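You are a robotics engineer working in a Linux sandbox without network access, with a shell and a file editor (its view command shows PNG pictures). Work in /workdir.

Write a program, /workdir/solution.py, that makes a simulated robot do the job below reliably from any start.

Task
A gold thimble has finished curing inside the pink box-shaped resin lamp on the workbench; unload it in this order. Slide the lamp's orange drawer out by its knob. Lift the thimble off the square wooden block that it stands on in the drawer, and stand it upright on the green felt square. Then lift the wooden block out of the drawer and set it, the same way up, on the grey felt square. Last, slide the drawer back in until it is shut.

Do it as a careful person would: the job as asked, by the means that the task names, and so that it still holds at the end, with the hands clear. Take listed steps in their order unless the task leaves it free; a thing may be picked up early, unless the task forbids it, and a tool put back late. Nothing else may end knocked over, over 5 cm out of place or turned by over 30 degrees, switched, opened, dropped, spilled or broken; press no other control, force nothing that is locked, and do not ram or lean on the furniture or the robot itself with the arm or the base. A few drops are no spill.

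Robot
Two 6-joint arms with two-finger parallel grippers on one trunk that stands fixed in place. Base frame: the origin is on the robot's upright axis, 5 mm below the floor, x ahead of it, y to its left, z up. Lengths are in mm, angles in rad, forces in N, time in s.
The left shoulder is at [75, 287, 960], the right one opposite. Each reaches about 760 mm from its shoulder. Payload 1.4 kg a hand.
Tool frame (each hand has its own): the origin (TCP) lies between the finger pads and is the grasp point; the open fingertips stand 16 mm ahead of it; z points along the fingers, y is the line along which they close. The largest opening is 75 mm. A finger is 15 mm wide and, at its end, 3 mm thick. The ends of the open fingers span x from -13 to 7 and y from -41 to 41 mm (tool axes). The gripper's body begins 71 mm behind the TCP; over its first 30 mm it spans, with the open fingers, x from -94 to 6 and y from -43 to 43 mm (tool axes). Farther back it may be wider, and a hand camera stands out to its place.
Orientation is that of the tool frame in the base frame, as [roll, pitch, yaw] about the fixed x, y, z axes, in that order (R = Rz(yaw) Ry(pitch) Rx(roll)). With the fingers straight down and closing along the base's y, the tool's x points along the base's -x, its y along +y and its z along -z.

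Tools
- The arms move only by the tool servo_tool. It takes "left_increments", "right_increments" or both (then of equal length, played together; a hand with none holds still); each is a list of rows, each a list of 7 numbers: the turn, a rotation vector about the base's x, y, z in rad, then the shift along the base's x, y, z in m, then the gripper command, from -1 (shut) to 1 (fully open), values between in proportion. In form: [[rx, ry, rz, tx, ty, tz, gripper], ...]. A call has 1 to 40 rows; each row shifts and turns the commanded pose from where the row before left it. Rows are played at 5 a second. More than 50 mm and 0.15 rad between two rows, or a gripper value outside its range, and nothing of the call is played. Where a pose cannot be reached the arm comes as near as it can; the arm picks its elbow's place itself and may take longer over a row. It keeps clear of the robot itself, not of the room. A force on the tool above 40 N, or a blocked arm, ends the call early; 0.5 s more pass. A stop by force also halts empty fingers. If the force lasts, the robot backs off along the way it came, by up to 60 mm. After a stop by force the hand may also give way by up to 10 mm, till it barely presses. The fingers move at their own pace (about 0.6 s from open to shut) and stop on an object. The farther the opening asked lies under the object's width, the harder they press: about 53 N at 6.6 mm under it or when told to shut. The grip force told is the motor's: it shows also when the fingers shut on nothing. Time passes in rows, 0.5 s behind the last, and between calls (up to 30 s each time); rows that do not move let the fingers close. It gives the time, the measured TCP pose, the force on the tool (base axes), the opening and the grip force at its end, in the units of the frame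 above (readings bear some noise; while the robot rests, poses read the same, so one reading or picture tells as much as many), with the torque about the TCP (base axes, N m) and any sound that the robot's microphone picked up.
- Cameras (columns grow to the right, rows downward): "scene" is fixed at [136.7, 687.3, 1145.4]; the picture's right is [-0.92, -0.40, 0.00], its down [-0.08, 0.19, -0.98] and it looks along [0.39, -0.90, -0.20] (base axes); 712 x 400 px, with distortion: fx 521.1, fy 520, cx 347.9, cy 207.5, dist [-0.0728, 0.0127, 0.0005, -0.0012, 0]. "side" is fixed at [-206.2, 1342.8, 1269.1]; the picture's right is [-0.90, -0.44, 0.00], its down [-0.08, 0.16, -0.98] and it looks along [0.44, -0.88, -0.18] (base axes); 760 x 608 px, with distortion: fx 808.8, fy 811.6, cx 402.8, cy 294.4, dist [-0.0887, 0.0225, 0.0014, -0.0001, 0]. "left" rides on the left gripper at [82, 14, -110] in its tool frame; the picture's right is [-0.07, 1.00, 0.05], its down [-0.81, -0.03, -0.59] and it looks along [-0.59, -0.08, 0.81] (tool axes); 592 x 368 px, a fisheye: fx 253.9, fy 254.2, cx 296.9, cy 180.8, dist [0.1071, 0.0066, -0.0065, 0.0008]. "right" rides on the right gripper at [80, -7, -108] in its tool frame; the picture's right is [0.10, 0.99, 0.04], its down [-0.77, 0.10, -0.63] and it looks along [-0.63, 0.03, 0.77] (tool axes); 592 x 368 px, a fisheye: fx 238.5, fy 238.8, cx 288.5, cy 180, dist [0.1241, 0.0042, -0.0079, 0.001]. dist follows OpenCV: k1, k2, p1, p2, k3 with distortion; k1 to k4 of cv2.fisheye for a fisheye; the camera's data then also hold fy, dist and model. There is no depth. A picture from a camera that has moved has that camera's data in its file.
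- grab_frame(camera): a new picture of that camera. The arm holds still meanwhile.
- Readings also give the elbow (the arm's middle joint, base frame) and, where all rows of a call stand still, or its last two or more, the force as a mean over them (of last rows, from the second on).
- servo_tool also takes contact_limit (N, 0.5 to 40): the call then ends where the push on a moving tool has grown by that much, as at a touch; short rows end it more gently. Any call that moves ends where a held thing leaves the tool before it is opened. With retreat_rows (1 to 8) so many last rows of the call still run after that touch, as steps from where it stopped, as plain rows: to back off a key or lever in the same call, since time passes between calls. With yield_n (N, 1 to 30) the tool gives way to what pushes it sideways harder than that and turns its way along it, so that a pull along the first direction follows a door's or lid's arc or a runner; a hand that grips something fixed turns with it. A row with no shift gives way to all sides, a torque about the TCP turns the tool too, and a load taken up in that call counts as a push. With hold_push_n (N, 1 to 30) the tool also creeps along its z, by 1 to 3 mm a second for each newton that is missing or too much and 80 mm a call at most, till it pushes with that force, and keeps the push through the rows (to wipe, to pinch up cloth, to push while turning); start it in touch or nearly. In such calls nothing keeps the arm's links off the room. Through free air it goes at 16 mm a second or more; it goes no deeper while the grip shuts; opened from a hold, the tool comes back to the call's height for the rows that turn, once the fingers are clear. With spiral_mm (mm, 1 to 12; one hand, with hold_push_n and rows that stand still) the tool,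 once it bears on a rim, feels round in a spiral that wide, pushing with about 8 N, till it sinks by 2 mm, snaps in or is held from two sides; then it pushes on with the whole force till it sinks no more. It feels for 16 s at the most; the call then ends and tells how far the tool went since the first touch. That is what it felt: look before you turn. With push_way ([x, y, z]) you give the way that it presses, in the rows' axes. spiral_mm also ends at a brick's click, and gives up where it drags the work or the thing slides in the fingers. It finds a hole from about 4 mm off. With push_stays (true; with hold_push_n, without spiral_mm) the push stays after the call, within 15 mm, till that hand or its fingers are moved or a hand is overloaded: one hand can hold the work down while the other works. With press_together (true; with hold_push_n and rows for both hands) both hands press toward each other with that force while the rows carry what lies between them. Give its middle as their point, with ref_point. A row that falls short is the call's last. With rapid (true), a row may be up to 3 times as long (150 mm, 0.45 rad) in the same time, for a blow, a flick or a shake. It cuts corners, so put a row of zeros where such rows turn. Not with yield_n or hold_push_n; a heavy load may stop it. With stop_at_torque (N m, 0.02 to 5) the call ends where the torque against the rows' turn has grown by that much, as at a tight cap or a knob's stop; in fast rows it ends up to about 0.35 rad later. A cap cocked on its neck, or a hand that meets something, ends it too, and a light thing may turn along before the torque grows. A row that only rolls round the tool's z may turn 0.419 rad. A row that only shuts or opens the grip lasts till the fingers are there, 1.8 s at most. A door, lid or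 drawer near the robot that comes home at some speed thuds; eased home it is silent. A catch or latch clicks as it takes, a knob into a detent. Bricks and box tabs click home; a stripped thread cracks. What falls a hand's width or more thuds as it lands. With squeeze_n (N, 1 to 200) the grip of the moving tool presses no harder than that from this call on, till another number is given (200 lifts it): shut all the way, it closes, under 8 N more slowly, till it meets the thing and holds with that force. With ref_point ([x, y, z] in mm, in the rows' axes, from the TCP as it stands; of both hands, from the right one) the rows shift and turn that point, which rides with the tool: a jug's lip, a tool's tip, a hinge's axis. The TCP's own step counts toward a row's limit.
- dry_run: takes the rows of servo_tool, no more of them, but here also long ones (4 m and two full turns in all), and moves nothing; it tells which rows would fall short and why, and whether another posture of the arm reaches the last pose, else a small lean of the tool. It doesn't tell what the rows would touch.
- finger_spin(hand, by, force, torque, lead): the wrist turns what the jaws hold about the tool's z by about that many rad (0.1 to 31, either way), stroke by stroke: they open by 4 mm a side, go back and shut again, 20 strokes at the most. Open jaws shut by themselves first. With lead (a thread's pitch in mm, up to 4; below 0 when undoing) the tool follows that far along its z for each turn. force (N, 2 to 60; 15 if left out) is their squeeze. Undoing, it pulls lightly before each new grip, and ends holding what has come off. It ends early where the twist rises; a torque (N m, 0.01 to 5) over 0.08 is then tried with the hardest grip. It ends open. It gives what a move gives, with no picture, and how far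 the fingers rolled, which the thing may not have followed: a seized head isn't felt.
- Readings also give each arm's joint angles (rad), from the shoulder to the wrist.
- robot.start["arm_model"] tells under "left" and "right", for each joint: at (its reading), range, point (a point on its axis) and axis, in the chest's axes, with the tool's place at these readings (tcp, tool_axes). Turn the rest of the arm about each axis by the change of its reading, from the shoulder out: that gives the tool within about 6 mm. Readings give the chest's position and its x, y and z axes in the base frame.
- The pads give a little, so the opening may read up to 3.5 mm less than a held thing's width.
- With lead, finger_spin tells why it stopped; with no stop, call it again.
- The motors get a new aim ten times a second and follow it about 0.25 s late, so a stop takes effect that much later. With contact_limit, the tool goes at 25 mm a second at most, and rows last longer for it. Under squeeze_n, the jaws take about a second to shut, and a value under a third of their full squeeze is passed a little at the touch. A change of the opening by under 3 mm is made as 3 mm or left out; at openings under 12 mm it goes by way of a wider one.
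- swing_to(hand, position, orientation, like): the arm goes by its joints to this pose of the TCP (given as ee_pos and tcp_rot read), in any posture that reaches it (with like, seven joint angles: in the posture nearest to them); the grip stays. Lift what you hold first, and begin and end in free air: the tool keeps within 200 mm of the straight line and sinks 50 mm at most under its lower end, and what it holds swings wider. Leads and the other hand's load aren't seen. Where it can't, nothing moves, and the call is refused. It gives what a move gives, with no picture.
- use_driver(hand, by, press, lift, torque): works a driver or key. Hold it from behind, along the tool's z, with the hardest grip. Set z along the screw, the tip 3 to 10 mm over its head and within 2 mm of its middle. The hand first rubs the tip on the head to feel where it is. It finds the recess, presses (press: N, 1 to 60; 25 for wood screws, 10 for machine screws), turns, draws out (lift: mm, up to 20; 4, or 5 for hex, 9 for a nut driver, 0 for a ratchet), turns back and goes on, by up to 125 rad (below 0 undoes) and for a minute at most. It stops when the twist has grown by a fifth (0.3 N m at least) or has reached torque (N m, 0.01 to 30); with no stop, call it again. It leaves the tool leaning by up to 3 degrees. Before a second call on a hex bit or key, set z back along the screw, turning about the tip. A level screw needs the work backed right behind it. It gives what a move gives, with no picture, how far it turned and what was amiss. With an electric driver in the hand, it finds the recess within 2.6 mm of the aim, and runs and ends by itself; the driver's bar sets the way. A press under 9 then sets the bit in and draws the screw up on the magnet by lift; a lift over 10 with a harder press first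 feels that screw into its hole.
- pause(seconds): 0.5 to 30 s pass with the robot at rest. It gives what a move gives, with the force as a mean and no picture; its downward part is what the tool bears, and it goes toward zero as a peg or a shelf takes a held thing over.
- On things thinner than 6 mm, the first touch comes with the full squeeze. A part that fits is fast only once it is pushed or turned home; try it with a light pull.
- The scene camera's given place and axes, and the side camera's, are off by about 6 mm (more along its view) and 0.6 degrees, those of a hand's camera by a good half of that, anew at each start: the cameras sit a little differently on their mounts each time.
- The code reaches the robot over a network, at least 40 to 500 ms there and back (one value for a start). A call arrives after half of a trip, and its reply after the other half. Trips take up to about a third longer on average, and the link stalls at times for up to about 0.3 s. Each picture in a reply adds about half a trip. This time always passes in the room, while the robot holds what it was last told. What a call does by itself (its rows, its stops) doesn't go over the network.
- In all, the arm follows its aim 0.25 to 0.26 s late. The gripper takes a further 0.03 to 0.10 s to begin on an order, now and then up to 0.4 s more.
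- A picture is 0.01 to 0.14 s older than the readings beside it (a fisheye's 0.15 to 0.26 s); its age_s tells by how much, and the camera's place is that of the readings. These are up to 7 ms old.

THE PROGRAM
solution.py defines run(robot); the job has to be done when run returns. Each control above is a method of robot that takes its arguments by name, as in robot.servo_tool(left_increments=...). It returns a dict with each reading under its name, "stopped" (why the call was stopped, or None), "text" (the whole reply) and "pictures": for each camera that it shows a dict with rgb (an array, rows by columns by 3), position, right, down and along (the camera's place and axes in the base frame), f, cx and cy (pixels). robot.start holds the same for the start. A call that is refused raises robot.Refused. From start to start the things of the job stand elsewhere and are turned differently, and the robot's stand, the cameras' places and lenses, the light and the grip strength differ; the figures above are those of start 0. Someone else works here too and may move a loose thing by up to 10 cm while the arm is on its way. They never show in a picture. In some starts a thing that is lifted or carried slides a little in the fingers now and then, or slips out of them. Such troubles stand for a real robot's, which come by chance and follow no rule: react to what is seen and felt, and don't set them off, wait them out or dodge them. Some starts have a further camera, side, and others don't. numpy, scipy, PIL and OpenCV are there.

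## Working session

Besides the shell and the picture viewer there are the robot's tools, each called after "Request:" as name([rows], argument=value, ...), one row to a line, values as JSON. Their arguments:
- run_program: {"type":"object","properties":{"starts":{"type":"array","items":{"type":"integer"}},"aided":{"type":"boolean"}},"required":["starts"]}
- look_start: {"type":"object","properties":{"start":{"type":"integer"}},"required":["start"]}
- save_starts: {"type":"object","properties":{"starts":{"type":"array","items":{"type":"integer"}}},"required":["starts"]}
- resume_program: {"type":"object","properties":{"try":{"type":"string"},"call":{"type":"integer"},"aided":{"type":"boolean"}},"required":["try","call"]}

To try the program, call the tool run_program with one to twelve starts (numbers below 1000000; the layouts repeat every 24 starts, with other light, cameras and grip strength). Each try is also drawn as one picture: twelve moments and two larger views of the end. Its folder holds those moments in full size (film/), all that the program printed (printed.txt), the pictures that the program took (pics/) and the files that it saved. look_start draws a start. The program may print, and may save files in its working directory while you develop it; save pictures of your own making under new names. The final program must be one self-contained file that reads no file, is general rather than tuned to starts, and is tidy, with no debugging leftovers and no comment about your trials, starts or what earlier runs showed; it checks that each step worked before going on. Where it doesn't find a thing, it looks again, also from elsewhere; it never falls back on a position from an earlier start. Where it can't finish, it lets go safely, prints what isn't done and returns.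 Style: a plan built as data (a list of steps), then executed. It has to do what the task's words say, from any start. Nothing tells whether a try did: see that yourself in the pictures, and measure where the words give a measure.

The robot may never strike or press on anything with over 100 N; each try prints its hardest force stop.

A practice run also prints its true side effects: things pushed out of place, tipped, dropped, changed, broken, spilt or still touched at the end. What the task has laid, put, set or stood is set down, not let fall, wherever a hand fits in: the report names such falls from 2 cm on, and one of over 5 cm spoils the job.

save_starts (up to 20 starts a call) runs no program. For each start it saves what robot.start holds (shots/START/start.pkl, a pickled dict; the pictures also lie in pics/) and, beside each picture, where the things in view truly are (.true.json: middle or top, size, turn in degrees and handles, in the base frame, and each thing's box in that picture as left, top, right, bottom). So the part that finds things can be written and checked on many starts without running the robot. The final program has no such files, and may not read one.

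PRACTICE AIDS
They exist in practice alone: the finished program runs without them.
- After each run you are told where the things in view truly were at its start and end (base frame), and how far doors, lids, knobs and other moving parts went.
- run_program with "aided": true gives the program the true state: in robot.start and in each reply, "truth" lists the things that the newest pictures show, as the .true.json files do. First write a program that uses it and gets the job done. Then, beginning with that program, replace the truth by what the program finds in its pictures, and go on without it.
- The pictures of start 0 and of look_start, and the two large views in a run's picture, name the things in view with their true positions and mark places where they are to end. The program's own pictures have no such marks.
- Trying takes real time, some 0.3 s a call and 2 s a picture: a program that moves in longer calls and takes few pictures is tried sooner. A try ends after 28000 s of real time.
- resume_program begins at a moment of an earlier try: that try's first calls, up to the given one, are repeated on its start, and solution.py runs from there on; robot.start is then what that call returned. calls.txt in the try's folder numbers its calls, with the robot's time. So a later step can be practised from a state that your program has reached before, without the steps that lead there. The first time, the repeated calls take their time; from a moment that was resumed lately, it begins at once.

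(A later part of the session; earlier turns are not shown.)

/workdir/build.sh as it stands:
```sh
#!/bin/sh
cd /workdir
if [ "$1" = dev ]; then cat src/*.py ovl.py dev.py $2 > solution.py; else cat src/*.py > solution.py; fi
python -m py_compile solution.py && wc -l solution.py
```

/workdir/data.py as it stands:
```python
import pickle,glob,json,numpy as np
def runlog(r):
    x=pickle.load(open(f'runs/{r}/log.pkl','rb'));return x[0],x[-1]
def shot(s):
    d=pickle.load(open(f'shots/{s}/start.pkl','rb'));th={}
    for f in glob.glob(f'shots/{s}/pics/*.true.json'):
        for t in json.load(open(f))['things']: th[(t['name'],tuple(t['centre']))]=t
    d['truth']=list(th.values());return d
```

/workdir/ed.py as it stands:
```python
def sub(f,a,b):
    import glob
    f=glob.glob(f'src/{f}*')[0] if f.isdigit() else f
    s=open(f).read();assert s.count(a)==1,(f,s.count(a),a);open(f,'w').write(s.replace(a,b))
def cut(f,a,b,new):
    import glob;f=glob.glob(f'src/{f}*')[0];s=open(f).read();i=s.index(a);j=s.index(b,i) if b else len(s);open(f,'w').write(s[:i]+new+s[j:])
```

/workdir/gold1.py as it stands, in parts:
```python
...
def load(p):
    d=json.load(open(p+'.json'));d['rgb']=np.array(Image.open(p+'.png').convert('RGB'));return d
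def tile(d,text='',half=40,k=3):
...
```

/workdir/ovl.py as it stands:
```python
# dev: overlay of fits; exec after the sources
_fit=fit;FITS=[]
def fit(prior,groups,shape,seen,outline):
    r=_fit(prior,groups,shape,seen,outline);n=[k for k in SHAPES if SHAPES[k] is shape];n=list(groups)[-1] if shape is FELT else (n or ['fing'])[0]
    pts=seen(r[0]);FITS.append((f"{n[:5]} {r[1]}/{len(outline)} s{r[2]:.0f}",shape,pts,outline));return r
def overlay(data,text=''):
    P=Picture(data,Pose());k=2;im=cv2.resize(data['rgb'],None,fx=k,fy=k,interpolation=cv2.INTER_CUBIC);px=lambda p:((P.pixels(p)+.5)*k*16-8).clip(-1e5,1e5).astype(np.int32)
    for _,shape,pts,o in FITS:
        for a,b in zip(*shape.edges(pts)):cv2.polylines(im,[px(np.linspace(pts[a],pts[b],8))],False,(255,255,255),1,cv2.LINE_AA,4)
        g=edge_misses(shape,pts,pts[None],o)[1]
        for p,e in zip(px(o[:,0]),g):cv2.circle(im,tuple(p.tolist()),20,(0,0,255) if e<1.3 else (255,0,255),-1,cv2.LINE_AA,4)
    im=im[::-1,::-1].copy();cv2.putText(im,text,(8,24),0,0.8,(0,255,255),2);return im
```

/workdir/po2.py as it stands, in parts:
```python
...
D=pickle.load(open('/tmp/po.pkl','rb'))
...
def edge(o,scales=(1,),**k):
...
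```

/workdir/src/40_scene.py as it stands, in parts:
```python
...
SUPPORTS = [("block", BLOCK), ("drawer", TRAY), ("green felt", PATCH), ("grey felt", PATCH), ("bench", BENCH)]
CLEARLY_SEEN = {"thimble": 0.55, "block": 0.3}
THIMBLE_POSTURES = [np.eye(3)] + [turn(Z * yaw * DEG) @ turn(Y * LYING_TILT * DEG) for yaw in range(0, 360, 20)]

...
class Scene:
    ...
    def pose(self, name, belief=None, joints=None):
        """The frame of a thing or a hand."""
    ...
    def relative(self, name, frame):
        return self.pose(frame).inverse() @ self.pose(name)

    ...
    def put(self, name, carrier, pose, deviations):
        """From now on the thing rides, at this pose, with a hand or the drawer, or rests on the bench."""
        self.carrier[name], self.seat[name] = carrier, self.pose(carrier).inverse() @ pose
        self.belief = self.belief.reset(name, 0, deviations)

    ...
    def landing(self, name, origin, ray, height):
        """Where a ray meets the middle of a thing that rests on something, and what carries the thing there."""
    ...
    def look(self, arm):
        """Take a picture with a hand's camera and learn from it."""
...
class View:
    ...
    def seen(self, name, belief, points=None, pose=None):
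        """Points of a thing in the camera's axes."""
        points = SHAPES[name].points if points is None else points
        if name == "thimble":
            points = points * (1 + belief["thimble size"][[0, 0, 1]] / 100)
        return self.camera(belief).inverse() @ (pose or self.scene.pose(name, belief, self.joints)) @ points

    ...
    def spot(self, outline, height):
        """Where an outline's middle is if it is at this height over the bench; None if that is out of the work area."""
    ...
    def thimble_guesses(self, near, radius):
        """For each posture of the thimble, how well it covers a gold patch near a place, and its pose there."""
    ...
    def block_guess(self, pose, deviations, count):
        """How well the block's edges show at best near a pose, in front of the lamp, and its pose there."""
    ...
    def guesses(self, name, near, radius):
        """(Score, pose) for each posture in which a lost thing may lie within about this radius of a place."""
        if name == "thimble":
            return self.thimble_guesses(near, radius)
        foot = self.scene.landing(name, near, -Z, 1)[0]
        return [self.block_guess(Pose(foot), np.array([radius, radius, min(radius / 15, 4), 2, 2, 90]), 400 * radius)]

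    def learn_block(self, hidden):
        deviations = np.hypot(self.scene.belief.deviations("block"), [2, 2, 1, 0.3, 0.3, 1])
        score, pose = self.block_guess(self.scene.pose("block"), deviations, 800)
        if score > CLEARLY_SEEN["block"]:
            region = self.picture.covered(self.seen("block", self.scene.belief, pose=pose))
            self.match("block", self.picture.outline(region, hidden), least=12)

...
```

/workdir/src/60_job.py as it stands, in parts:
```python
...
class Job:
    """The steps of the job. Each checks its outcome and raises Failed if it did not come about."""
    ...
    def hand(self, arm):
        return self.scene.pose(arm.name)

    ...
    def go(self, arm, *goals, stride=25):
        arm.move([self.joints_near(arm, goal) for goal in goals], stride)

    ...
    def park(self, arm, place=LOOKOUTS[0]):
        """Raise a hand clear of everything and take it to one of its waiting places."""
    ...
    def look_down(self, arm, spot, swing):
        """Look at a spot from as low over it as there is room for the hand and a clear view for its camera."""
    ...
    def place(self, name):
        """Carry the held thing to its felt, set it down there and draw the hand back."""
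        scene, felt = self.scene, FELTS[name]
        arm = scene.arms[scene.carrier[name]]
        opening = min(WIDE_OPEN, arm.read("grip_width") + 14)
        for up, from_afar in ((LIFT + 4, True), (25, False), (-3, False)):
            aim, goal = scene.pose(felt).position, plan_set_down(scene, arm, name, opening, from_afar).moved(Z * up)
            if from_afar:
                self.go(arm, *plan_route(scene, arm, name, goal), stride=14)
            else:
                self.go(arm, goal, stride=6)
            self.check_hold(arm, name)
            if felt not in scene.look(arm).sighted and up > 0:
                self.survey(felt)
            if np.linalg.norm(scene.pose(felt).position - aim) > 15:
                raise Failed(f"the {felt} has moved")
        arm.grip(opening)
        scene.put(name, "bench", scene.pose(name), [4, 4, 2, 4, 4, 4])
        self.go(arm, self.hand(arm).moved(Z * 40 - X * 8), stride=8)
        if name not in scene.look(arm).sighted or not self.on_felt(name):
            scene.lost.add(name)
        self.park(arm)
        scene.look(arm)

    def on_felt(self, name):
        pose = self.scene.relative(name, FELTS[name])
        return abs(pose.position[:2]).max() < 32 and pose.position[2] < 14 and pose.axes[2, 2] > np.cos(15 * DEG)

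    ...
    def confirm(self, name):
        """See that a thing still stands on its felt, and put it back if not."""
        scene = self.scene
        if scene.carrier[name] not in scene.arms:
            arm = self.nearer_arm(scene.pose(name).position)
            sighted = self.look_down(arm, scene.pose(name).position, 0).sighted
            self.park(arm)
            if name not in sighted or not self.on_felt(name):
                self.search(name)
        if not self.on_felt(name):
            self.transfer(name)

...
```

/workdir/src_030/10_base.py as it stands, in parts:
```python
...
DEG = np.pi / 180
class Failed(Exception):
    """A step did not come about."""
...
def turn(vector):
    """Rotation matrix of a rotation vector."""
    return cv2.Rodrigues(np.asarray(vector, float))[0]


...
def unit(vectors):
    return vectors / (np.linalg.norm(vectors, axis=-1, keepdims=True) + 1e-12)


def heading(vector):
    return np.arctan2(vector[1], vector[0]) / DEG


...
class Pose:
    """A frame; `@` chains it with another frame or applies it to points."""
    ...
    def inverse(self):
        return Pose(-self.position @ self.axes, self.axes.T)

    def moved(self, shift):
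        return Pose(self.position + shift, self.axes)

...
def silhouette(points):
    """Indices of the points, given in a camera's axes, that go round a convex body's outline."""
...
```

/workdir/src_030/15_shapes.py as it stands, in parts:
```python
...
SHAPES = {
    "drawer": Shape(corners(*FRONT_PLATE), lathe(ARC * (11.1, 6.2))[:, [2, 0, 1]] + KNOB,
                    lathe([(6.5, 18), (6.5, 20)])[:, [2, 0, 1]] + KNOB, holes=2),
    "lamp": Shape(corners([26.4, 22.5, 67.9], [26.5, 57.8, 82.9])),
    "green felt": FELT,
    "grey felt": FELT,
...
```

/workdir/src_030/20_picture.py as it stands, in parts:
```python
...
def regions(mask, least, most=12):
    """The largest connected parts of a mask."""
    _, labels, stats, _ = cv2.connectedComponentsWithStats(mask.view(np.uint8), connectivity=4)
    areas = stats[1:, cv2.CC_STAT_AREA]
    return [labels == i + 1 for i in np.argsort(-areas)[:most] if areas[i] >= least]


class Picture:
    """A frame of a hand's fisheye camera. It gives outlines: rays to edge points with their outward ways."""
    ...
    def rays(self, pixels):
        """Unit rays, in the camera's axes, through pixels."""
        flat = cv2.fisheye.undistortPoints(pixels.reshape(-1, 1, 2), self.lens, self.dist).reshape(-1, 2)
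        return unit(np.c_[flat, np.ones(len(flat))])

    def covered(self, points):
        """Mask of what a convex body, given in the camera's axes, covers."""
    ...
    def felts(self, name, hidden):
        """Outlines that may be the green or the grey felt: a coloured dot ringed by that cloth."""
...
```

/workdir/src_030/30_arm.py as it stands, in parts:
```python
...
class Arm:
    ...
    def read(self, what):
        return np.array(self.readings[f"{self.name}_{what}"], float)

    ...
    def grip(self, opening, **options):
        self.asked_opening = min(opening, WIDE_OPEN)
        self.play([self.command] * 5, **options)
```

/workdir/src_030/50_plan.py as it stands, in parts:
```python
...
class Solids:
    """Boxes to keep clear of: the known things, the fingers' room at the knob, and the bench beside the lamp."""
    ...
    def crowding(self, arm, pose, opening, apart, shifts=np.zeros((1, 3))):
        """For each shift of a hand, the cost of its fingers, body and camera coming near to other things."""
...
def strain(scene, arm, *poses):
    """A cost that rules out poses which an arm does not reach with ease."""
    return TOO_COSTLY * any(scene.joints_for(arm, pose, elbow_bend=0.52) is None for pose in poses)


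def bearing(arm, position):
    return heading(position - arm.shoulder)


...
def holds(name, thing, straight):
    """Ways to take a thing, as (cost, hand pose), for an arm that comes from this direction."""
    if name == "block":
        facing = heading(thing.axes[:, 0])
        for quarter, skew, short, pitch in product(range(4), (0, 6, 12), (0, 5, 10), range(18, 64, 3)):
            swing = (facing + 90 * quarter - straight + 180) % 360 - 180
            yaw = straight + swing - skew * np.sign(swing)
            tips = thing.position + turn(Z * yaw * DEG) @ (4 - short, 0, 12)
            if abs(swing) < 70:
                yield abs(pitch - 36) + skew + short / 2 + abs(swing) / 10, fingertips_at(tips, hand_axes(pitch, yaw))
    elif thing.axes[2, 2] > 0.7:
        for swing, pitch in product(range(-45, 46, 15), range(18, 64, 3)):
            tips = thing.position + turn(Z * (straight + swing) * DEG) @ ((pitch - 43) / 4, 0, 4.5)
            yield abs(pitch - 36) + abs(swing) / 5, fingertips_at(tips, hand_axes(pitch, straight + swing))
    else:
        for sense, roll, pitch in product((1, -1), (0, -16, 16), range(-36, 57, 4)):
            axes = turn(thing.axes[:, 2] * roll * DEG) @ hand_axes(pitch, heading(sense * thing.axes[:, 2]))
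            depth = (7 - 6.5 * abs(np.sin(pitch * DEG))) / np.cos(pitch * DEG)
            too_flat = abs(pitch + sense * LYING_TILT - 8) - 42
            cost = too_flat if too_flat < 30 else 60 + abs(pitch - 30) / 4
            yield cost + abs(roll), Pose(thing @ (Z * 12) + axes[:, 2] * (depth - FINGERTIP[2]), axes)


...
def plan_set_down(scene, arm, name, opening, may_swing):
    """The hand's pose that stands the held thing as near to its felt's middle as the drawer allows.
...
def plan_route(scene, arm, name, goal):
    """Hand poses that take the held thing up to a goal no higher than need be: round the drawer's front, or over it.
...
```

```bash
cd /workdir && cat > po3.py <<'E'
from po2 import *
S=[edge(o) for o in D];S2=[edge(o,blur=0,k=0.06) for o in D]
i=0
while i<len(D)-2:
    t=D[i:i+3]
    if all(o['run']==t[0]['run'] and o['elev']>38 and 150<o['dist']<230 for o in t) and abs(t[1]['az']-t[2]['az'])>40 and t[2]['i']-t[0]['i']<=5:
        r=f"{t[0]['run'][:3]}_{t[0]['run'][9:]:5} {t[0]['i']:3} tilt {t[0]['tilt']:3} el {t[0]['elev']:.0f}"
        for s in ([o['iou'] for o in t],S[i:i+3],S2[i:i+3]):
            m=np.mean(s,0);r+=f" | best {m.max():.2f} mar {m[0]-m[1:].max():+.2f} yaw {m[1:].argmax()*20:3} flip {m[1:].max()-m[1:][(m[1:].argmax()+np.arange(4,15))%18].max():.2f} min1 {np.max(s,1).min():.2f}"
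        print(r);i+=3
    else:i+=1
T=[]
for o,s in zip(D,S):
    m=s[0]-s[1:].max()
    if o['tilt']<30 and m<-0.005 and o['iou'].max()>0.5 and o['dist']<215:
        im=cv2.resize(o['rgb'],None,fx=2,fy=2,interpolation=cv2.INTER_CUBIC);cv2.polylines(im,[(o['loops'][0]*2+.5).astype(np.int32)],True,(255,255,255));cv2.putText(im,f"{o['run'][:3]}_{o['run'][9:]} {o['i']} {m:.2f}",(2,12),0,.45,(0,255,255));T.append(im)
while len(T)%7:T.append(T[0]*0)
cv2.imwrite('m.png',np.vstack([np.hstack(T[i:i+7]) for i in range(0,len(T),7)])[...,::-1])
E
python3 po3.py
```

```text
017_1      25 tilt  99 el 47 | best 0.82 mar -0.21 yaw 280 flip 0.06 min1 0.80 | best 0.75 mar -0.34 yaw 300 flip 0.17 min1 0.71 | best 0.63 mar -0.31 yaw 300 flip 0.19 min1 0.59
017_6      26 tilt  99 el 51 | best 0.77 mar -0.14 yaw 320 flip 0.07 min1 0.71 | best 0.78 mar -0.23 yaw 320 flip 0.19 min1 0.75 | best 0.66 mar -0.23 yaw 320 flip 0.20 min1 0.62
018_1      37 tilt  99 el 51 | best 0.84 mar -0.23 yaw 280 flip 0.05 min1 0.83 | best 0.70 mar -0.30 yaw 280 flip 0.15 min1 0.69 | best 0.59 mar -0.27 yaw 280 flip 0.15 min1 0.59
018_1      47 tilt  99 el 48 | best 0.74 mar -0.04 yaw 260 flip 0.01 min1 0.76 | best 0.74 mar -0.27 yaw 260 flip 0.10 min1 0.71 | best 0.64 mar -0.28 yaw 260 flip 0.10 min1 0.61
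018_1      51 tilt  99 el 87 | best 0.68 mar -0.05 yaw 260 flip 0.02 min1 0.67 | best 0.68 mar -0.17 yaw 260 flip 0.14 min1 0.62 | best 0.58 mar -0.17 yaw 260 flip 0.13 min1 0.51
018_1      56 tilt  99 el 50 | best 0.68 mar -0.05 yaw 260 flip 0.01 min1 0.62 | best 0.73 mar -0.22 yaw 260 flip 0.16 min1 0.70 | best 0.63 mar -0.21 yaw 260 flip 0.17 min1 0.60
018_17     25 tilt  99 el 61 | best 0.60 mar -0.08 yaw 100 flip 0.04 min1 0.58 | best 0.73 mar -0.30 yaw 100 flip 0.20 min1 0.73 | best 0.61 mar -0.29 yaw 100 flip 0.18 min1 0.60
018_17     39 tilt  99 el 51 | best 0.70 mar -0.10 yaw 320 flip 0.03 min1 0.59 | best 0.69 mar -0.25 yaw 320 flip 0.17 min1 0.69 | best 0.60 mar -0.24 yaw 320 flip 0.16 min1 0.59
018_17     44 tilt  99 el 79 | best 0.76 mar -0.04 yaw  60 flip 0.04 min1 0.70 | best 0.58 mar -0.16 yaw 320 flip 0.05 min1 0.57 | best 0.51 mar -0.15 yaw 320 flip 0.09 min1 0.50
018_17     49 tilt  99 el 50 | best 0.71 mar -0.09 yaw 320 flip 0.05 min1 0.60 | best 0.69 mar -0.25 yaw 320 flip 0.15 min1 0.67 | best 0.59 mar -0.23 yaw 320 flip 0.14 min1 0.56
018_17     52 tilt  99 el 79 | best 0.71 mar -0.03 yaw  60 flip 0.01 min1 0.62 | best 0.60 mar -0.16 yaw 320 flip 0.09 min1 0.58 | best 0.53 mar -0.17 yaw 320 flip 0.12 min1 0.51
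018_17     57 tilt  99 el 50 | best 0.69 mar -0.09 yaw 320 flip 0.03 min1 0.59 | best 0.70 mar -0.25 yaw 320 flip 0.17 min1 0.69 | best 0.60 mar -0.23 yaw 320 flip 0.17 min1 0.59
018_17     69 tilt  99 el 49 | best 0.77 mar -0.15 yaw 280 flip 0.03 min1 0.75 | best 0.68 mar -0.14 yaw  20 flip 0.13 min1 0.64 | best 0.57 mar -0.15 yaw  20 flip 0.11 min1 0.53
021_209    42 tilt  99 el 52 | best 0.77 mar -0.01 yaw 180 flip 0.00 min1 0.75 | best 0.72 mar -0.05 yaw  20 flip 0.11 min1 0.69 | best 0.62 mar -0.06 yaw  20 flip 0.12 min1 0.60
021_209    53 tilt  99 el 50 | best 0.81 mar -0.08 yaw   0 flip 0.01 min1 0.82 | best 0.71 mar -0.12 yaw  20 flip 0.13 min1 0.65 | best 0.62 mar -0.11 yaw  20 flip 0.14 min1 0.55
021_209    61 tilt  99 el 52 | best 0.80 mar -0.05 yaw  20 flip 0.01 min1 0.80 | best 0.72 mar -0.08 yaw  20 flip 0.15 min1 0.68 | best 0.62 mar -0.08 yaw  20 flip 0.15 min1 0.58
024_1      34 tilt   0 el 52 | best 0.76 mar +0.07 yaw 200 flip 0.03 min1 0.75 | best 0.82 mar +0.20 yaw  20 flip 0.01 min1 0.82 | best 0.73 mar +0.23 yaw  20 flip 0.02 min1 0.72
030_3000   86 tilt   0 el 51 | best 0.76 mar -0.01 yaw 320 flip 0.01 min1 0.77 | best 0.67 mar +0.16 yaw 320 flip 0.00 min1 0.66 | best 0.55 mar +0.14 yaw 320 flip 0.01 min1 0.52
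030_3000  129 tilt   0 el 52 | best 0.77 mar +0.00 yaw 280 flip 0.01 min1 0.79 | best 0.73 mar +0.18 yaw  80 flip 0.01 min1 0.72 | best 0.62 mar +0.18 yaw 340 flip 0.01 min1 0.61
030_3000  171 tilt  99 el 52 | best 0.81 mar -0.06 yaw 220 flip 0.03 min1 0.79 | best 0.70 mar -0.12 yaw 200 flip 0.07 min1 0.66 | best 0.60 mar -0.13 yaw 200 flip 0.09 min1 0.57
030_3000  201 tilt  99 el 46 | best 0.80 mar -0.03 yaw 220 flip 0.03 min1 0.77 | best 0.69 mar -0.11 yaw 200 flip 0.09 min1 0.68 | best 0.59 mar -0.11 yaw 200 flip 0.08 min1 0.57
030_3000  226 tilt  99 el 47 | best 0.84 mar -0.07 yaw 200 flip 0.06 min1 0.82 | best 0.71 mar -0.13 yaw 200 flip 0.13 min1 0.70 | best 0.61 mar -0.13 yaw 200 flip 0.13 min1 0.59
```

View /workdir/m.png

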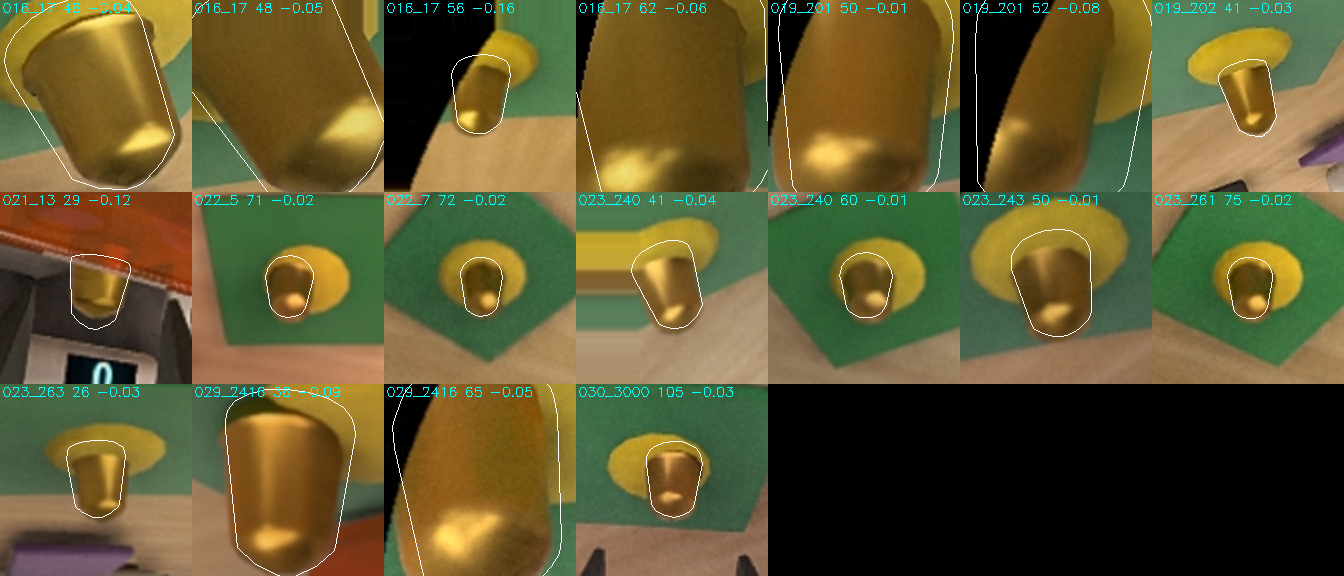

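```bash
cd /workdir && cat > fm.py <<'E'
import sys,glob,pickle,json
for f in sorted(glob.glob('src/[1-4]*.py')):exec(compile(open(f).read(),f,'exec'))
from PIL import Image
np.set_printoptions(suppress=True,precision=1)
for p in sorted(glob.glob('runs/030_start3000/pics/*_right.png')):
    n=int(p.split('/')[-1][:3])
    if n<120:continue
    d=json.load(open(p[:-4]+'.json'));d['rgb']=np.array(Image.open(p).convert('RGB'))
    P=Picture(d,Pose());c0=P.mount
    o=next(P.felts('green felt',np.zeros(P.light.shape,bool)),None)
    if o is None:continue
    ray=c0.axes@o[:,0].sum(0);spot=c0.position+ray*(868-c0.position[2])/ray[2]
    print(n,spot[:2],'cam',c0.position,'pitch %.0f'%(np.arcsin(-c0.axes[2,2])/DEG))
E
python3 fm.py; sed -n '160,215p' runs/030_start3000/calls.txt | tr '\n' ';'; wc -l runs/030_start3000/calls.txt; cat ly.py; cat drop.py; cat drop3.py
```

```text
121 [ 483.6 -163.7] cam [ 520.  -250.3  962.1] pitch 29
124 [ 465.9 -149.1] cam [ 514.  -249.6  999.8] pitch 29
127 [ 461.3 -147.4] cam [ 280.8 -317.5 1102. ] pitch 20
129 [ 460.2 -150. ] cam [ 360.8 -210.1 1038.2] pitch 36
131 [ 457.8 -146.5] cam [ 347.  -123.4 1042. ] pitch 38
134 [ 468.  -153.8] cam [ 418.  -248.1 1035.5] pitch 34
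137 [ 461.1 -147.5] cam [ 280.4 -319.5 1102.8] pitch 20
144 [ 475.7 -140.3] cam [ 464.2 -123.9 1109.1] pitch 84
146 [ 461.9 -141.2] cam [ 472.7 -152.2 1072.6] pitch 84
149 [ 469. -138.] cam [ 472.7 -161.3 1044.9] pitch 84
155 [ 466.7 -132.5] cam [ 473.6 -164.6 1067.1] pitch 85
159 [ 457.5 -155.8] cam [ 342.4 -208.9  940.5] pitch 3
161 [ 455.5 -158. ] cam [ 343.5 -208.3  929.1] pitch 3
163 [ 449.3 -164.3] cam [ 344.6 -207.7  901.6] pitch 3
167 [ 454.  -156.5] cam [ 338.3 -206.3  940.7] pitch 3
169 [ 461.5 -146.7] cam [ 279.5 -317.6 1105.2] pitch 20
171 [ 460.8 -149.3] cam [ 356.4 -204.2 1039.5] pitch 36
173 [ 459.  -146.4] cam [ 358.2 -121.4 1044.7] pitch 38
176 [ 468.6 -153.6] cam [ 421.1 -248.2 1035.1] pitch 34
179 [ 461.4 -147. ] cam [ 280.1 -319.  1104.7] pitch 20
186 [ 465.4 -153.1] cam [ 330.  -268.6  982.7] pitch 6
188 [ 453.6 -157.5] cam [ 342.7 -229.2  944.5] pitch 7
190 [ 451.4 -161.7] cam [ 342.3 -215.3  916.6] pitch 8
197 [ 485.4 -134.7] cam [ 277.8 -319.7 1103.8] pitch 20
201 [ 484.7 -139.5] cam [ 362.5 -202.7 1039.9] pitch 36
203 [ 484.3 -136.3] cam [ 377.9 -116.3 1042.4] pitch 37
206 [ 494.2 -142.3] cam [ 447.8 -235.8 1033.1] pitch 34
211 [ 489.8 -143.4] cam [ 371.8 -266.7  982.6] pitch 6
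213 [ 480.1 -145.3] cam [ 366.1 -209.9  945.1] pitch 8
215 [ 477.1 -150.3] cam [ 370.8 -201.6  915.5] pitch 8
222 [ 507.3 -126.5] cam [ 275.7 -316.7 1099.8] pitch 20
226 [ 508.  -130.9] cam [ 394.2 -186.8 1041.3] pitch 36
229 [ 509.9 -129. ] cam [ 411.5 -104.6 1044.5] pitch 34
231 [ 518.9 -135.2] cam [ 472.5 -230.2 1036.8] pitch 32
236 [ 506.2 -135. ] cam [ 367.  -203.6  986.8] pitch 7
238 [ 504.3 -136.6] cam [ 390.3 -192.8  945.9] pitch 8
241 [ 501.2 -140.7] cam [ 397.9 -188.4  916.8] pitch 8
247 [ 513.9 -123. ] cam [ 278.3 -318.8 1102. ] pitch 20
160 314.7 s servo_tool;161 316.4 s servo_tool;162 319.0 s servo_tool;163 319.5 s grab_frame;164 322.8 s servo_tool;165 323.2 s grab_frame;166 326.2 s servo_tool;167 326.6 s grab_frame;168 329.9 s servo_tool;169 330.3 s grab_frame;170 335.3 s servo_tool;171 335.7 s grab_frame;172 338.8 s servo_tool;173 341.8 s servo_tool;174 344.5 s servo_tool;175 346.1 s servo_tool;176 346.5 s grab_frame;177 349.1 s servo_tool;178 349.5 s grab_frame;179 352.1 s servo_tool;180 352.5 s grab_frame;181 354.8 s servo_tool;182 358.5 s servo_tool;183 360.7 s servo_tool;184 362.4 s servo_tool;185 365.0 s servo_tool;186 365.4 s grab_frame;187 368.7 s servo_tool;188 369.2 s grab_frame;189 372.5 s servo_tool;190 372.9 s grab_frame;191 376.6 s servo_tool;192 377.1 s grab_frame;193 382.0 s servo_tool;194 382.5 s grab_frame;195 385.8 s servo_tool;196 388.8 s servo_tool;197 391.2 s servo_tool;198 393.0 s servo_tool;199 393.5 s grab_frame;200 395.7 s servo_tool;201 396.1 s grab_frame;202 398.7 s servo_tool;203 399.1 s grab_frame;204 401.2 s servo_tool;205 404.1 s servo_tool;206 406.3 s servo_tool;207 408.0 s servo_tool;208 410.8 s servo_tool;209 411.3 s grab_frame;210 414.6 s servo_tool;211 415.0 s grab_frame;211 runs/030_start3000/calls.txt
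import sys,time
from data import *
for f in sorted(glob.glob('src/[1-5]*.py')):exec(compile(open(f).read(),f,'exec'))
np.set_printoptions(linewidth=220,suppress=True,precision=0)
class R:pass
from multiprocessing import Pool
def one(s):
  st=shot(s);r=R();r.start=st;T=st['truth'];rng=np.random.default_rng(s);res=[];t0=time.time()
  for where in 'TTBBF':
    arms={n:Arm(r,n,dict(st)) for n in('left','right')};S=Scene(r,arms)
    tr=[t for t in T if t['name']=='resin lamp tray'][0];k=tr['handles'][0];B=S.belief
    B.mean[B.slots['lamp']]=k[0],k[1],heading(-np.array(tr['axis']));B.mean[B.slots['bench']]=k[2]-35
    for n,f in zip(('green felt','grey felt'),sorted([t for t in T if t['name']=='felt patch'],key=lambda t:t['centre'][1])):B.mean[B.slots[n]]=*f['centre'][:2],f['yaw']
    B.mean[B.slots['slide']]=plan_opening(S,FELTS);n='thimble'
    if where=='T':m=S.pose('drawer')@(rng.uniform(50,105),rng.choice([-50,50]),22)
    elif where=='F':m=S.pose('green felt')@(0,0,15)
    else:m=S.pose('drawer')@(rng.uniform(-40,60),rng.uniform(-140,-95),9)
    ax=THIMBLE_POSTURES[rng.integers(1,19)];S.put(n,'bench',Pose(m-9.5*ax[:,2],ax),1);o=where+':'
    try:
      for att in range(4):
        a,g=plan_grasp(S,n);h=S.pose(n)@g;q=a.chain.solve(h)[0];a.joints=lambda q=q:q;o+=a.name[0]+'%.0f'%Solids(S).crowding(a,h,40,[n])[0];S.put(n,a.name,S.pose(n),1)
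        p=plan_set_down(S,a,n,30);o+='/%.0f'%Solids(S).crowding(a,p,30,[n])[0];p=p@g.inverse();t=np.arccos(p.axes[2,2].clip(max=1))/DEG
        if t<40:o+='=UP%.0f'%t;break
        S.put(n,'bench',p,1)
    except Failed as e:o+='X'
    res.append(o)
  return s,res,'%.0fs'%(time.time()-t0)
with Pool(2) as P:
  A=P.map(one,range(0,24,int(sys.argv[1])))
for s,r,t in A:print(s,*r,t)
print({w:'%d/%d'%(sum('UP' in o for _,r,_ in A for o in r if o[0]==w),sum(o[0]==w for _,r,_ in A for o in r)) for w in 'TBF'})

# deliberate drops (dev only)
DROPS={'thimble':[0.5],'block':[0.5]}
_place=Job.place
def place(J,name):
    if DROPS[name]:
        S=J.scene;arm=S.arms[S.carrier[name]];share=DROPS[name].pop(0)
        goal=plan_set_down(S,arm,name,60).moved(Z*76)
        J.go(arm,J.hand(arm).toward(goal,share),stride=18)
        arm.asked_opening=min(75,arm.read('grip_width')+8);J.go(arm,J.hand(arm).toward(goal,0.4),stride=12);arm.grip(arm.asked_opening);arm.grip(0)
        raise Failed('DROPPED ON PURPOSE')
    _place(J,name)
Job.place=place

# lay the thimble down on purpose (dev only): drop from 30 mm with a tilt
DROPS={'thimble':[22]}
_close=Job.close_on
def close_on(J,arm,name):
    _close(J,arm,name)
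    if DROPS.get(name):
        rg=np.random.default_rng(int(arm.readings['time']*10));a=rg.uniform(0,6.28)
        h=J.hand(arm);J.go(arm,Pose(h.position+(0,0,45),turn(np.r_[np.cos(a),np.sin(a),0]*.05)@h.axes),stride=10);DROPS[name].pop()
        arm.grip(arm.read('grip_width')+5);arm.grip(0)
        raise Failed('DROPPED ON PURPOSE')
Job.close_on=close_on
```

```bash
cd /workdir && python3 - <<'E'
from ed import sub, cut
sub('20','''    def stained(self, face):''','''    def rim_score(self, points):
        """How plainly the outline of a convex body, given in the camera's axes, shows at best near its place."""
        loop = self.pixels(points[silhouette(points)])
        way = np.linalg.norm(loop - np.roll(loop, 1, 0), axis=1).cumsum()
        rim = np.array([np.interp(np.arange(36) * way[-1] / 36, way, values, period=way[-1]) for values in loop.T]).T
        pixels = rim + np.mgrid[-8:9, -8:9].reshape(2, -1, 1).T.reshape(-1, 1, 2) * way[-1] / 180
        directions = np.tile(octant(np.roll(rim, -1, 0) - np.roll(rim, 1, 0)), (len(pixels), 1))
        return map_coordinates(self.creases, [directions, pixels[..., 1], pixels[..., 0]], order=1).mean(1).max()

    def stained(self, face):''')
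sub('20','''        along = np.gradient(pixels[:, :60].reshape(-1, 12, 5, 2), axis=2).reshape(-1, 60, 2)
        directions = (np.arctan2(along[..., 1], along[..., 0]) * 8 / np.pi).round().astype(int) % 8
''','''        directions = octant(np.gradient(pixels[:, :60].reshape(-1, 12, 5, 2), axis=2).reshape(-1, 60, 2))
''')
sub('20','''class Picture:''','''def octant(along):
    """Which of eight directions, over half a turn, a line in a picture runs in."""
    return (np.arctan2(along[..., 1], along[..., 0]) * 8 / np.pi).round().astype(int) % 8


class Picture:''')
cut('40','    def thimble_guesses(','    def block_guess(','''    def thimble_guesses(self, near, radius):
        """For each posture, how well the thimble's outline shows round a gold patch near a place, and its pose."""
        scene, picture, camera = self.scene, self.picture, self.camera(self.scene.belief)
        patches = [[(0, None)] * len(THIMBLE_POSTURES)]
        for region in regions(picture.gold, 40):
            ray = camera.axes @ picture.rays(np.argwhere(region).mean(0)[::-1].copy())[0]
            middle = scene.landing("thimble", camera.position, ray, 9.5)[0]
            if np.linalg.norm(middle - near) > 3 * radius:
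                continue
            poses = [Pose(middle - 9.5 * axes[:, 2], axes) for axes in THIMBLE_POSTURES]
            bodies = [self.seen("thimble", scene.belief, pose=pose) for pose in poses]
            cover = picture.covered(bodies[0])
            if (cover & region).sum() > 0.35 * (cover | region).sum():
                patches.append(list(zip(map(picture.rim_score, bodies), poses)))
        return max(patches, key=lambda guesses: max(score for score, _ in guesses))

''')
E
cat ed.py; sed -n '/def thimble_guesses/,/def guesses/p' src/40_scene.py
cat > po4.py <<'E'
import sys,glob,pickle
for f in sorted(glob.glob('src/[1-4]*.py')):exec(compile(open(f).read(),f,'exec'))
np.set_printoptions(linewidth=200,suppress=True,precision=2)
D=pickle.load(open('/tmp/ds.pkl','rb'))+pickle.load(open('/tmp/ds2.pkl','rb'))
true=[];false=[]
for o in D:
    P=Picture(o['data'],Pose());cam=Pose(*o['cam']);inv=cam.inverse();got=None
    for reg in regions(P.gold,40):
        c=np.argwhere(reg).mean(0)[::-1].copy();ray=cam.axes@P.rays(c)[0]
        mid=cam.position+ray*(o['mid'][2]-1-cam.position[2])/min(ray[2],-1e-3)
        if np.linalg.norm(mid-o['mid'])>390:continue
        B=[inv@Pose(mid-9.5*ax[:,2],ax)@(SHAPES['thimble'].points*(1+o['size'][[0,0,1]]/100)) for ax in THIMBLE_POSTURES]
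        cv=P.covered(B[0]);iou=(cv&reg).sum()/(cv|reg).sum()
        if iou<0.35:continue
        s=np.array([P.rim_score(b) for b in B])
        if np.linalg.norm(mid-o['mid'])<25:
            if got is None or s.max()>got.max():got=s
        else:false.append((round(s.max(),2),round(iou,2),o['run'],o['i'],c.astype(int).tolist(),int(np.linalg.norm(mid-o['mid']))))
    v=o['mid']-cam.position
    true.append(dict(run=o['run'],i=o['i'],tilt=o['tilt'],s=np.zeros(19) if got is None else got,dist=np.linalg.norm(v),elev=np.arcsin(-unit(v)[2])/DEG,az=heading(v),px=P.pixels((inv@o['mid'])[None])[0]))
pickle.dump(true,open('/tmp/po4.pkl','wb'))
print(len(false),*sorted(false)[::-1][:14],sep='\n')
D=true;i=0
while i<len(D)-2:
    t=D[i:i+3]
    if all(o['run']==t[0]['run'] and o['elev']>38 and 150<o['dist']<230 for o in t) and abs(t[1]['az']-t[2]['az'])>40 and t[2]['i']-t[0]['i']<=5:
        s=[o['s'] for o in t];m=np.mean(s,0)
        print(f"{t[0]['run']} {t[0]['i']:3} tilt {t[0]['tilt']:3} best {m.max():.2f} mar {m[0]-m[1:].max():+.2f} yaw {m[1:].argmax()*20:3} min1 {np.max(s,1).min():.2f}");i+=3
    else:i+=1
E
time python3 po4.py
```

```text
def sub(f,a,b):
    import glob
    f=glob.glob(f'src/{f}*')[0] if f.isdigit() else f
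    s=open(f).read();assert s.count(a)==1,(f,s.count(a),a);open(f,'w').write(s.replace(a,b))
def cut(f,a,b,new):
    import glob;f=glob.glob(f'src/{f}*')[0];s=open(f).read();i=s.index(a);j=s.index(b,i) if b else len(s);open(f,'w').write(s[:i]+new+s[j:])
    def thimble_guesses(self, near, radius):
        """For each posture, how well the thimble's outline shows round a gold patch near a place, and its pose."""
        scene, picture, camera = self.scene, self.picture, self.camera(self.scene.belief)
        patches = [[(0, None)] * len(THIMBLE_POSTURES)]
        for region in regions(picture.gold, 40):
            ray = camera.axes @ picture.rays(np.argwhere(region).mean(0)[::-1].copy())[0]
            middle = scene.landing("thimble", camera.position, ray, 9.5)[0]
            if np.linalg.norm(middle - near) > 3 * radius:
                continue
            poses = [Pose(middle - 9.5 * axes[:, 2], axes) for axes in THIMBLE_POSTURES]
            bodies = [self.seen("thimble", scene.belief, pose=pose) for pose in poses]
            cover = picture.covered(bodies[0])
            if (cover & region).sum() > 0.35 * (cover | region).sum():
                patches.append(list(zip(map(picture.rim_score, bodies), poses)))
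        return max(patches, key=lambda guesses: max(score for score, _ in guesses))

    def block_guess(self, pose, deviations, count):
        """How well the block's edges show at best near a pose, in front of the lamp, and its pose there."""
        to_camera, to_lamp = self.camera(self.scene.belief).inverse(), self.scene.pose("lamp").inverse()
        random = np.random.default_rng(0)
        changes = random.normal(size=(count, 6)) * deviations
        for step in (4, 2.5, 1.5, 0.8, 0.4, 0):
            positions = pose.position + changes[:, :3]
            axes = Rotation.from_rotvec(changes[:, 3:] * DEG).as_matrix() @ pose.axes
            scores = self.picture.block_scores(to_camera @ positions, to_camera.axes @ axes)
            scores *= (to_lamp @ positions)[:, 0] < HOUSING[0][0]
            best = np.argsort(0.004 * ((changes / deviations) ** 2).sum(1) - scores)[:40]
            guess = scores[best[0]], Pose(positions[best[0]], axes[best[0]])
            changes = changes[best].repeat(20, 0) + random.normal(size=(800, 6)) * np.minimum(step, deviations / 2)
        return guess

    def guesses(self, name, near, radius):
14
(np.float64(0.68), np.float64(0.53), '019_start203', 43, [27, 265], 27)
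(np.float64(0.47), np.float64(0.36), '019_start208', 43, [58, 167], 368)
(np.float64(0.43), np.float64(0.43), '028_start2419', 41, [255, 162], 49)
(np.float64(0.38), np.float64(0.38), '021_start209', 30, [177, 77], 88)
(np.float64(0.37), np.float64(0.35), '018_start17', 28, [391, 119], 99)
(np.float64(0.36), np.float64(0.37), '019_start208', 43, [119, 53], 51)
(np.float64(0.35), np.float64(0.39), '029_start2416', 27, [298, 157], 39)
(np.float64(0.34), np.float64(0.36), '028_start2419', 40, [205, 81], 40)
(np.float64(0.34), np.float64(0.36), '018_start17', 46, [219, 141], 65)
(np.float64(0.32), np.float64(0.35), '028_start2412', 84, [401, 48], 288)
(np.float64(0.31), np.float64(0.64), '016_start17', 37, [112, 15], 49)
(np.float64(0.31), np.float64(0.46), '019_start201', 37, [130, 5], 41)
(np.float64(0.3), np.float64(0.42), '028_start2419', 52, [165, 31], 44)
(np.float64(0.29), np.float64(0.39), '018_start17', 30, [428, 48], 111)
017_start1  25 tilt  99 best 0.67 mar -0.25 yaw 300 min1 0.62
017_start6  26 tilt  99 best 0.62 mar -0.14 yaw 320 min1 0.57
018_start1  37 tilt  99 best 0.64 mar -0.25 yaw 280 min1 0.63
018_start1  47 tilt  99 best 0.73 mar -0.25 yaw 260 min1 0.71
018_start1  50 tilt  99 best 0.63 mar -0.08 yaw 260 min1 0.57
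018_start1  55 tilt  99 best 0.73 mar -0.27 yaw 260 min1 0.72
018_start1  58 tilt  99 best 0.67 mar -0.08 yaw 260 min1 0.67
018_start17  25 tilt  99 best 0.65 mar -0.22 yaw 100 min1 0.61
018_start17  39 tilt  99 best 0.70 mar -0.24 yaw 320 min1 0.68
018_start17  44 tilt  99 best 0.59 mar -0.17 yaw 320 min1 0.58
018_start17  49 tilt  99 best 0.68 mar -0.24 yaw 320 min1 0.64
018_start17  57 tilt  99 best 0.68 mar -0.23 yaw 320 min1 0.63
018_start17  69 tilt  99 best 0.62 mar -0.12 yaw  20 min1 0.60
021_start209  42 tilt  99 best 0.72 mar -0.06 yaw  20 min1 0.69
021_start209  53 tilt  99 best 0.63 mar -0.10 yaw  20 min1 0.59
024_start1  34 tilt   0 best 0.66 mar +0.12 yaw  40 min1 0.68
030_start3000  86 tilt   0 best 0.67 mar +0.15 yaw 160 min1 0.67
030_start3000 129 tilt   0 best 0.72 mar +0.17 yaw  80 min1 0.71
030_start3000 171 tilt  99 best 0.69 mar -0.13 yaw 200 min1 0.66
030_start3000 201 tilt  99 best 0.68 mar -0.12 yaw 200 min1 0.68
030_start3000 226 tilt  99 best 0.66 mar -0.14 yaw 200 min1 0.63
real	0m38.581s
user	0m35.366s
sys	0m3.901s
```

```bash
cd /workdir && python3 - <<'E'
import pickle,numpy as np
np.set_printoptions(linewidth=200,suppress=True,precision=2)
D=pickle.load(open('/tmp/po4.pkl','rb'))
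c=lambda o:abs(o['px'][0]-296)<70 and 40<o['px'][1]<140
print('gated',[(o['run'],o['i'],o['tilt'],int(o['dist'])) for o in D if c(o) and o['s'].max()==0])
for lab,g in(('rel',lambda o:o['dist']<172 and 20<o['elev']<45),('down',lambda o:172<o['dist']<230 and o['elev']>=42)):
    for up in(1,0):
        m=np.array(sorted(o['s'][0]-o['s'][1:].max() for o in D if c(o) and g(o) and o['s'].max()>0 and (o['tilt']<30)==up))
        print(lab,up,len(m),m[:10] if up else m[-10:])
    print('  up score',np.array(sorted(o['s'][0] for o in D if c(o) and g(o) and o['tilt']<30))[:12])
E
```

```text
gated []
rel 1 67 [-0.05 -0.02 -0.01  0.    0.    0.01  0.01  0.01  0.02  0.02]
rel 0 7 [-0.2  -0.2  -0.19 -0.16 -0.15 -0.11 -0.07]
  up score [0.45 0.47 0.47 0.47 0.48 0.49 0.49 0.5  0.5  0.51 0.51 0.53]
down 1 35 [-0.05 -0.03 -0.02 -0.02 -0.01 -0.01 -0.01 -0.01 -0.01 -0.  ]
down 0 51 [-0.07 -0.04 -0.03 -0.03 -0.03 -0.03 -0.02 -0.02 -0.02  0.01]
  up score [0.63 0.66 0.67 0.67 0.67 0.67 0.69 0.69 0.69 0.71 0.71 0.71]
```

```bash
cd /workdir && python3 - <<'E'
from ed import sub, cut
sub('20','''        pixels = rim + np.mgrid[-8:9, -8:9].reshape(2, -1, 1).T.reshape(-1, 1, 2) * way[-1] / 180
''','''        pixels = rim + np.mgrid[-8:9, -8:9].T.reshape(-1, 1, 2) * way[-1] / 180
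''')
sub('40','''CLEARLY_SEEN = {"thimble": 0.55, "block": 0.3}
''','''CLEARLY_SEEN = {"thimble": 0.5, "block": 0.3}
UPRIGHT_IN_DOUBT = 0.03    # score by which a thimble has to look more like lying than like standing
''')
sub('40','''                patches.append(list(zip(map(picture.rim_score, bodies), poses)))
''','''                patches.append([(picture.rim_score(body) + UPRIGHT_IN_DOUBT * (pose is poses[0]), pose)
                                for body, pose in zip(bodies, poses)])
''')
sub('40','''        """(Score, pose) for each posture in which a lost thing may lie within about this radius of a place."""
''','''        """(Score, pose) for each posture, upright first, that a thing may have within about this radius of a place."""
''')
sub('40','''    def learn_block(self, hidden):''','''    def shows_upright(self, name):
        """Whether a thing is seen where it should be, and looks upright."""
        scores = [score for score, _ in self.guesses(name, self.scene.pose(name).position, 8)]
        return name in self.sighted and np.argmax(scores) == 0

    def learn_block(self, hidden):''')
sub('60','''        scene.put(name, "bench", scene.pose(name), [4, 4, 2, 4, 4, 4])
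        self.go(arm, self.hand(arm).moved(Z * 40 - X * 8), stride=8)
        if name not in scene.look(arm).sighted or not self.on_felt(name):
''','''        pose = scene.pose(name)
        scene.put(name, "bench", Pose(pose.position, turn(Z * heading(pose.axes[:, 0]) * DEG)), [4, 4, 2, 2, 2, 4])
        self.go(arm, self.hand(arm).moved(Z * 40 - X * 8), stride=8)
        if not (scene.look(arm).shows_upright(name) and self.on_felt(name)):
''')
sub('60','''            sighted = self.look_down(arm, scene.pose(name).position, 0).sighted
            self.park(arm)
            if name not in sighted or not self.on_felt(name):
''','''            upright = self.look_down(arm, scene.pose(name).position, 0).shows_upright(name)
            self.park(arm)
            if not (upright and self.on_felt(name)):
''')
sub('50','depth = (7 - 6.5 *','depth = (5 - 6.5 *')
E
cat > drop4.py <<'E'
# lay the thimble down on the felt on purpose (dev only)
DROPS={'thimble':[1]}
_place=Job.place
def place(J,name):
    if DROPS.get(name):
        DROPS[name].pop();S=J.scene;arm=S.arms[S.carrier[name]];rg=np.random.default_rng(int(arm.readings['time']*10))
        J.go(arm,*plan_route(S,arm,name,plan_set_down(S,arm,name,30,True).moved(Z*38)),stride=14)
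        g=S.relative(arm.name,name);top=S.pose('green felt')@(Z*6);st=bearing(arm,top)-heading(np.cross(g.axes[:,1],Z));So=Solids(S)
        for _ in range(200):
            ax=turn(Z*(st+rg.uniform(-180,180))*DEG)@turn(g.axes[:,1]*rg.choice([-80,80])*DEG);h=Pose(top+Z*13-10*ax[:,2]*(X+Y),ax)@g
            if not strain(S,arm,h,h.moved(Z*40)) and So.crowding(arm,h,35,[name])[0]<5:break
        J.go(arm,h.moved(Z*60),stride=20);S.look(arm);J.go(arm,h,stride=8);arm.grip(32);J.go(arm,h.moved(Z*50),stride=10)
        raise Failed('DROPPED ON PURPOSE yaw %.0f'%heading(ax[:,2]))
    _place(J,name)
Job.place=place
E
./build.sh dev drop4.py
```

```text
1504 solution.py
```

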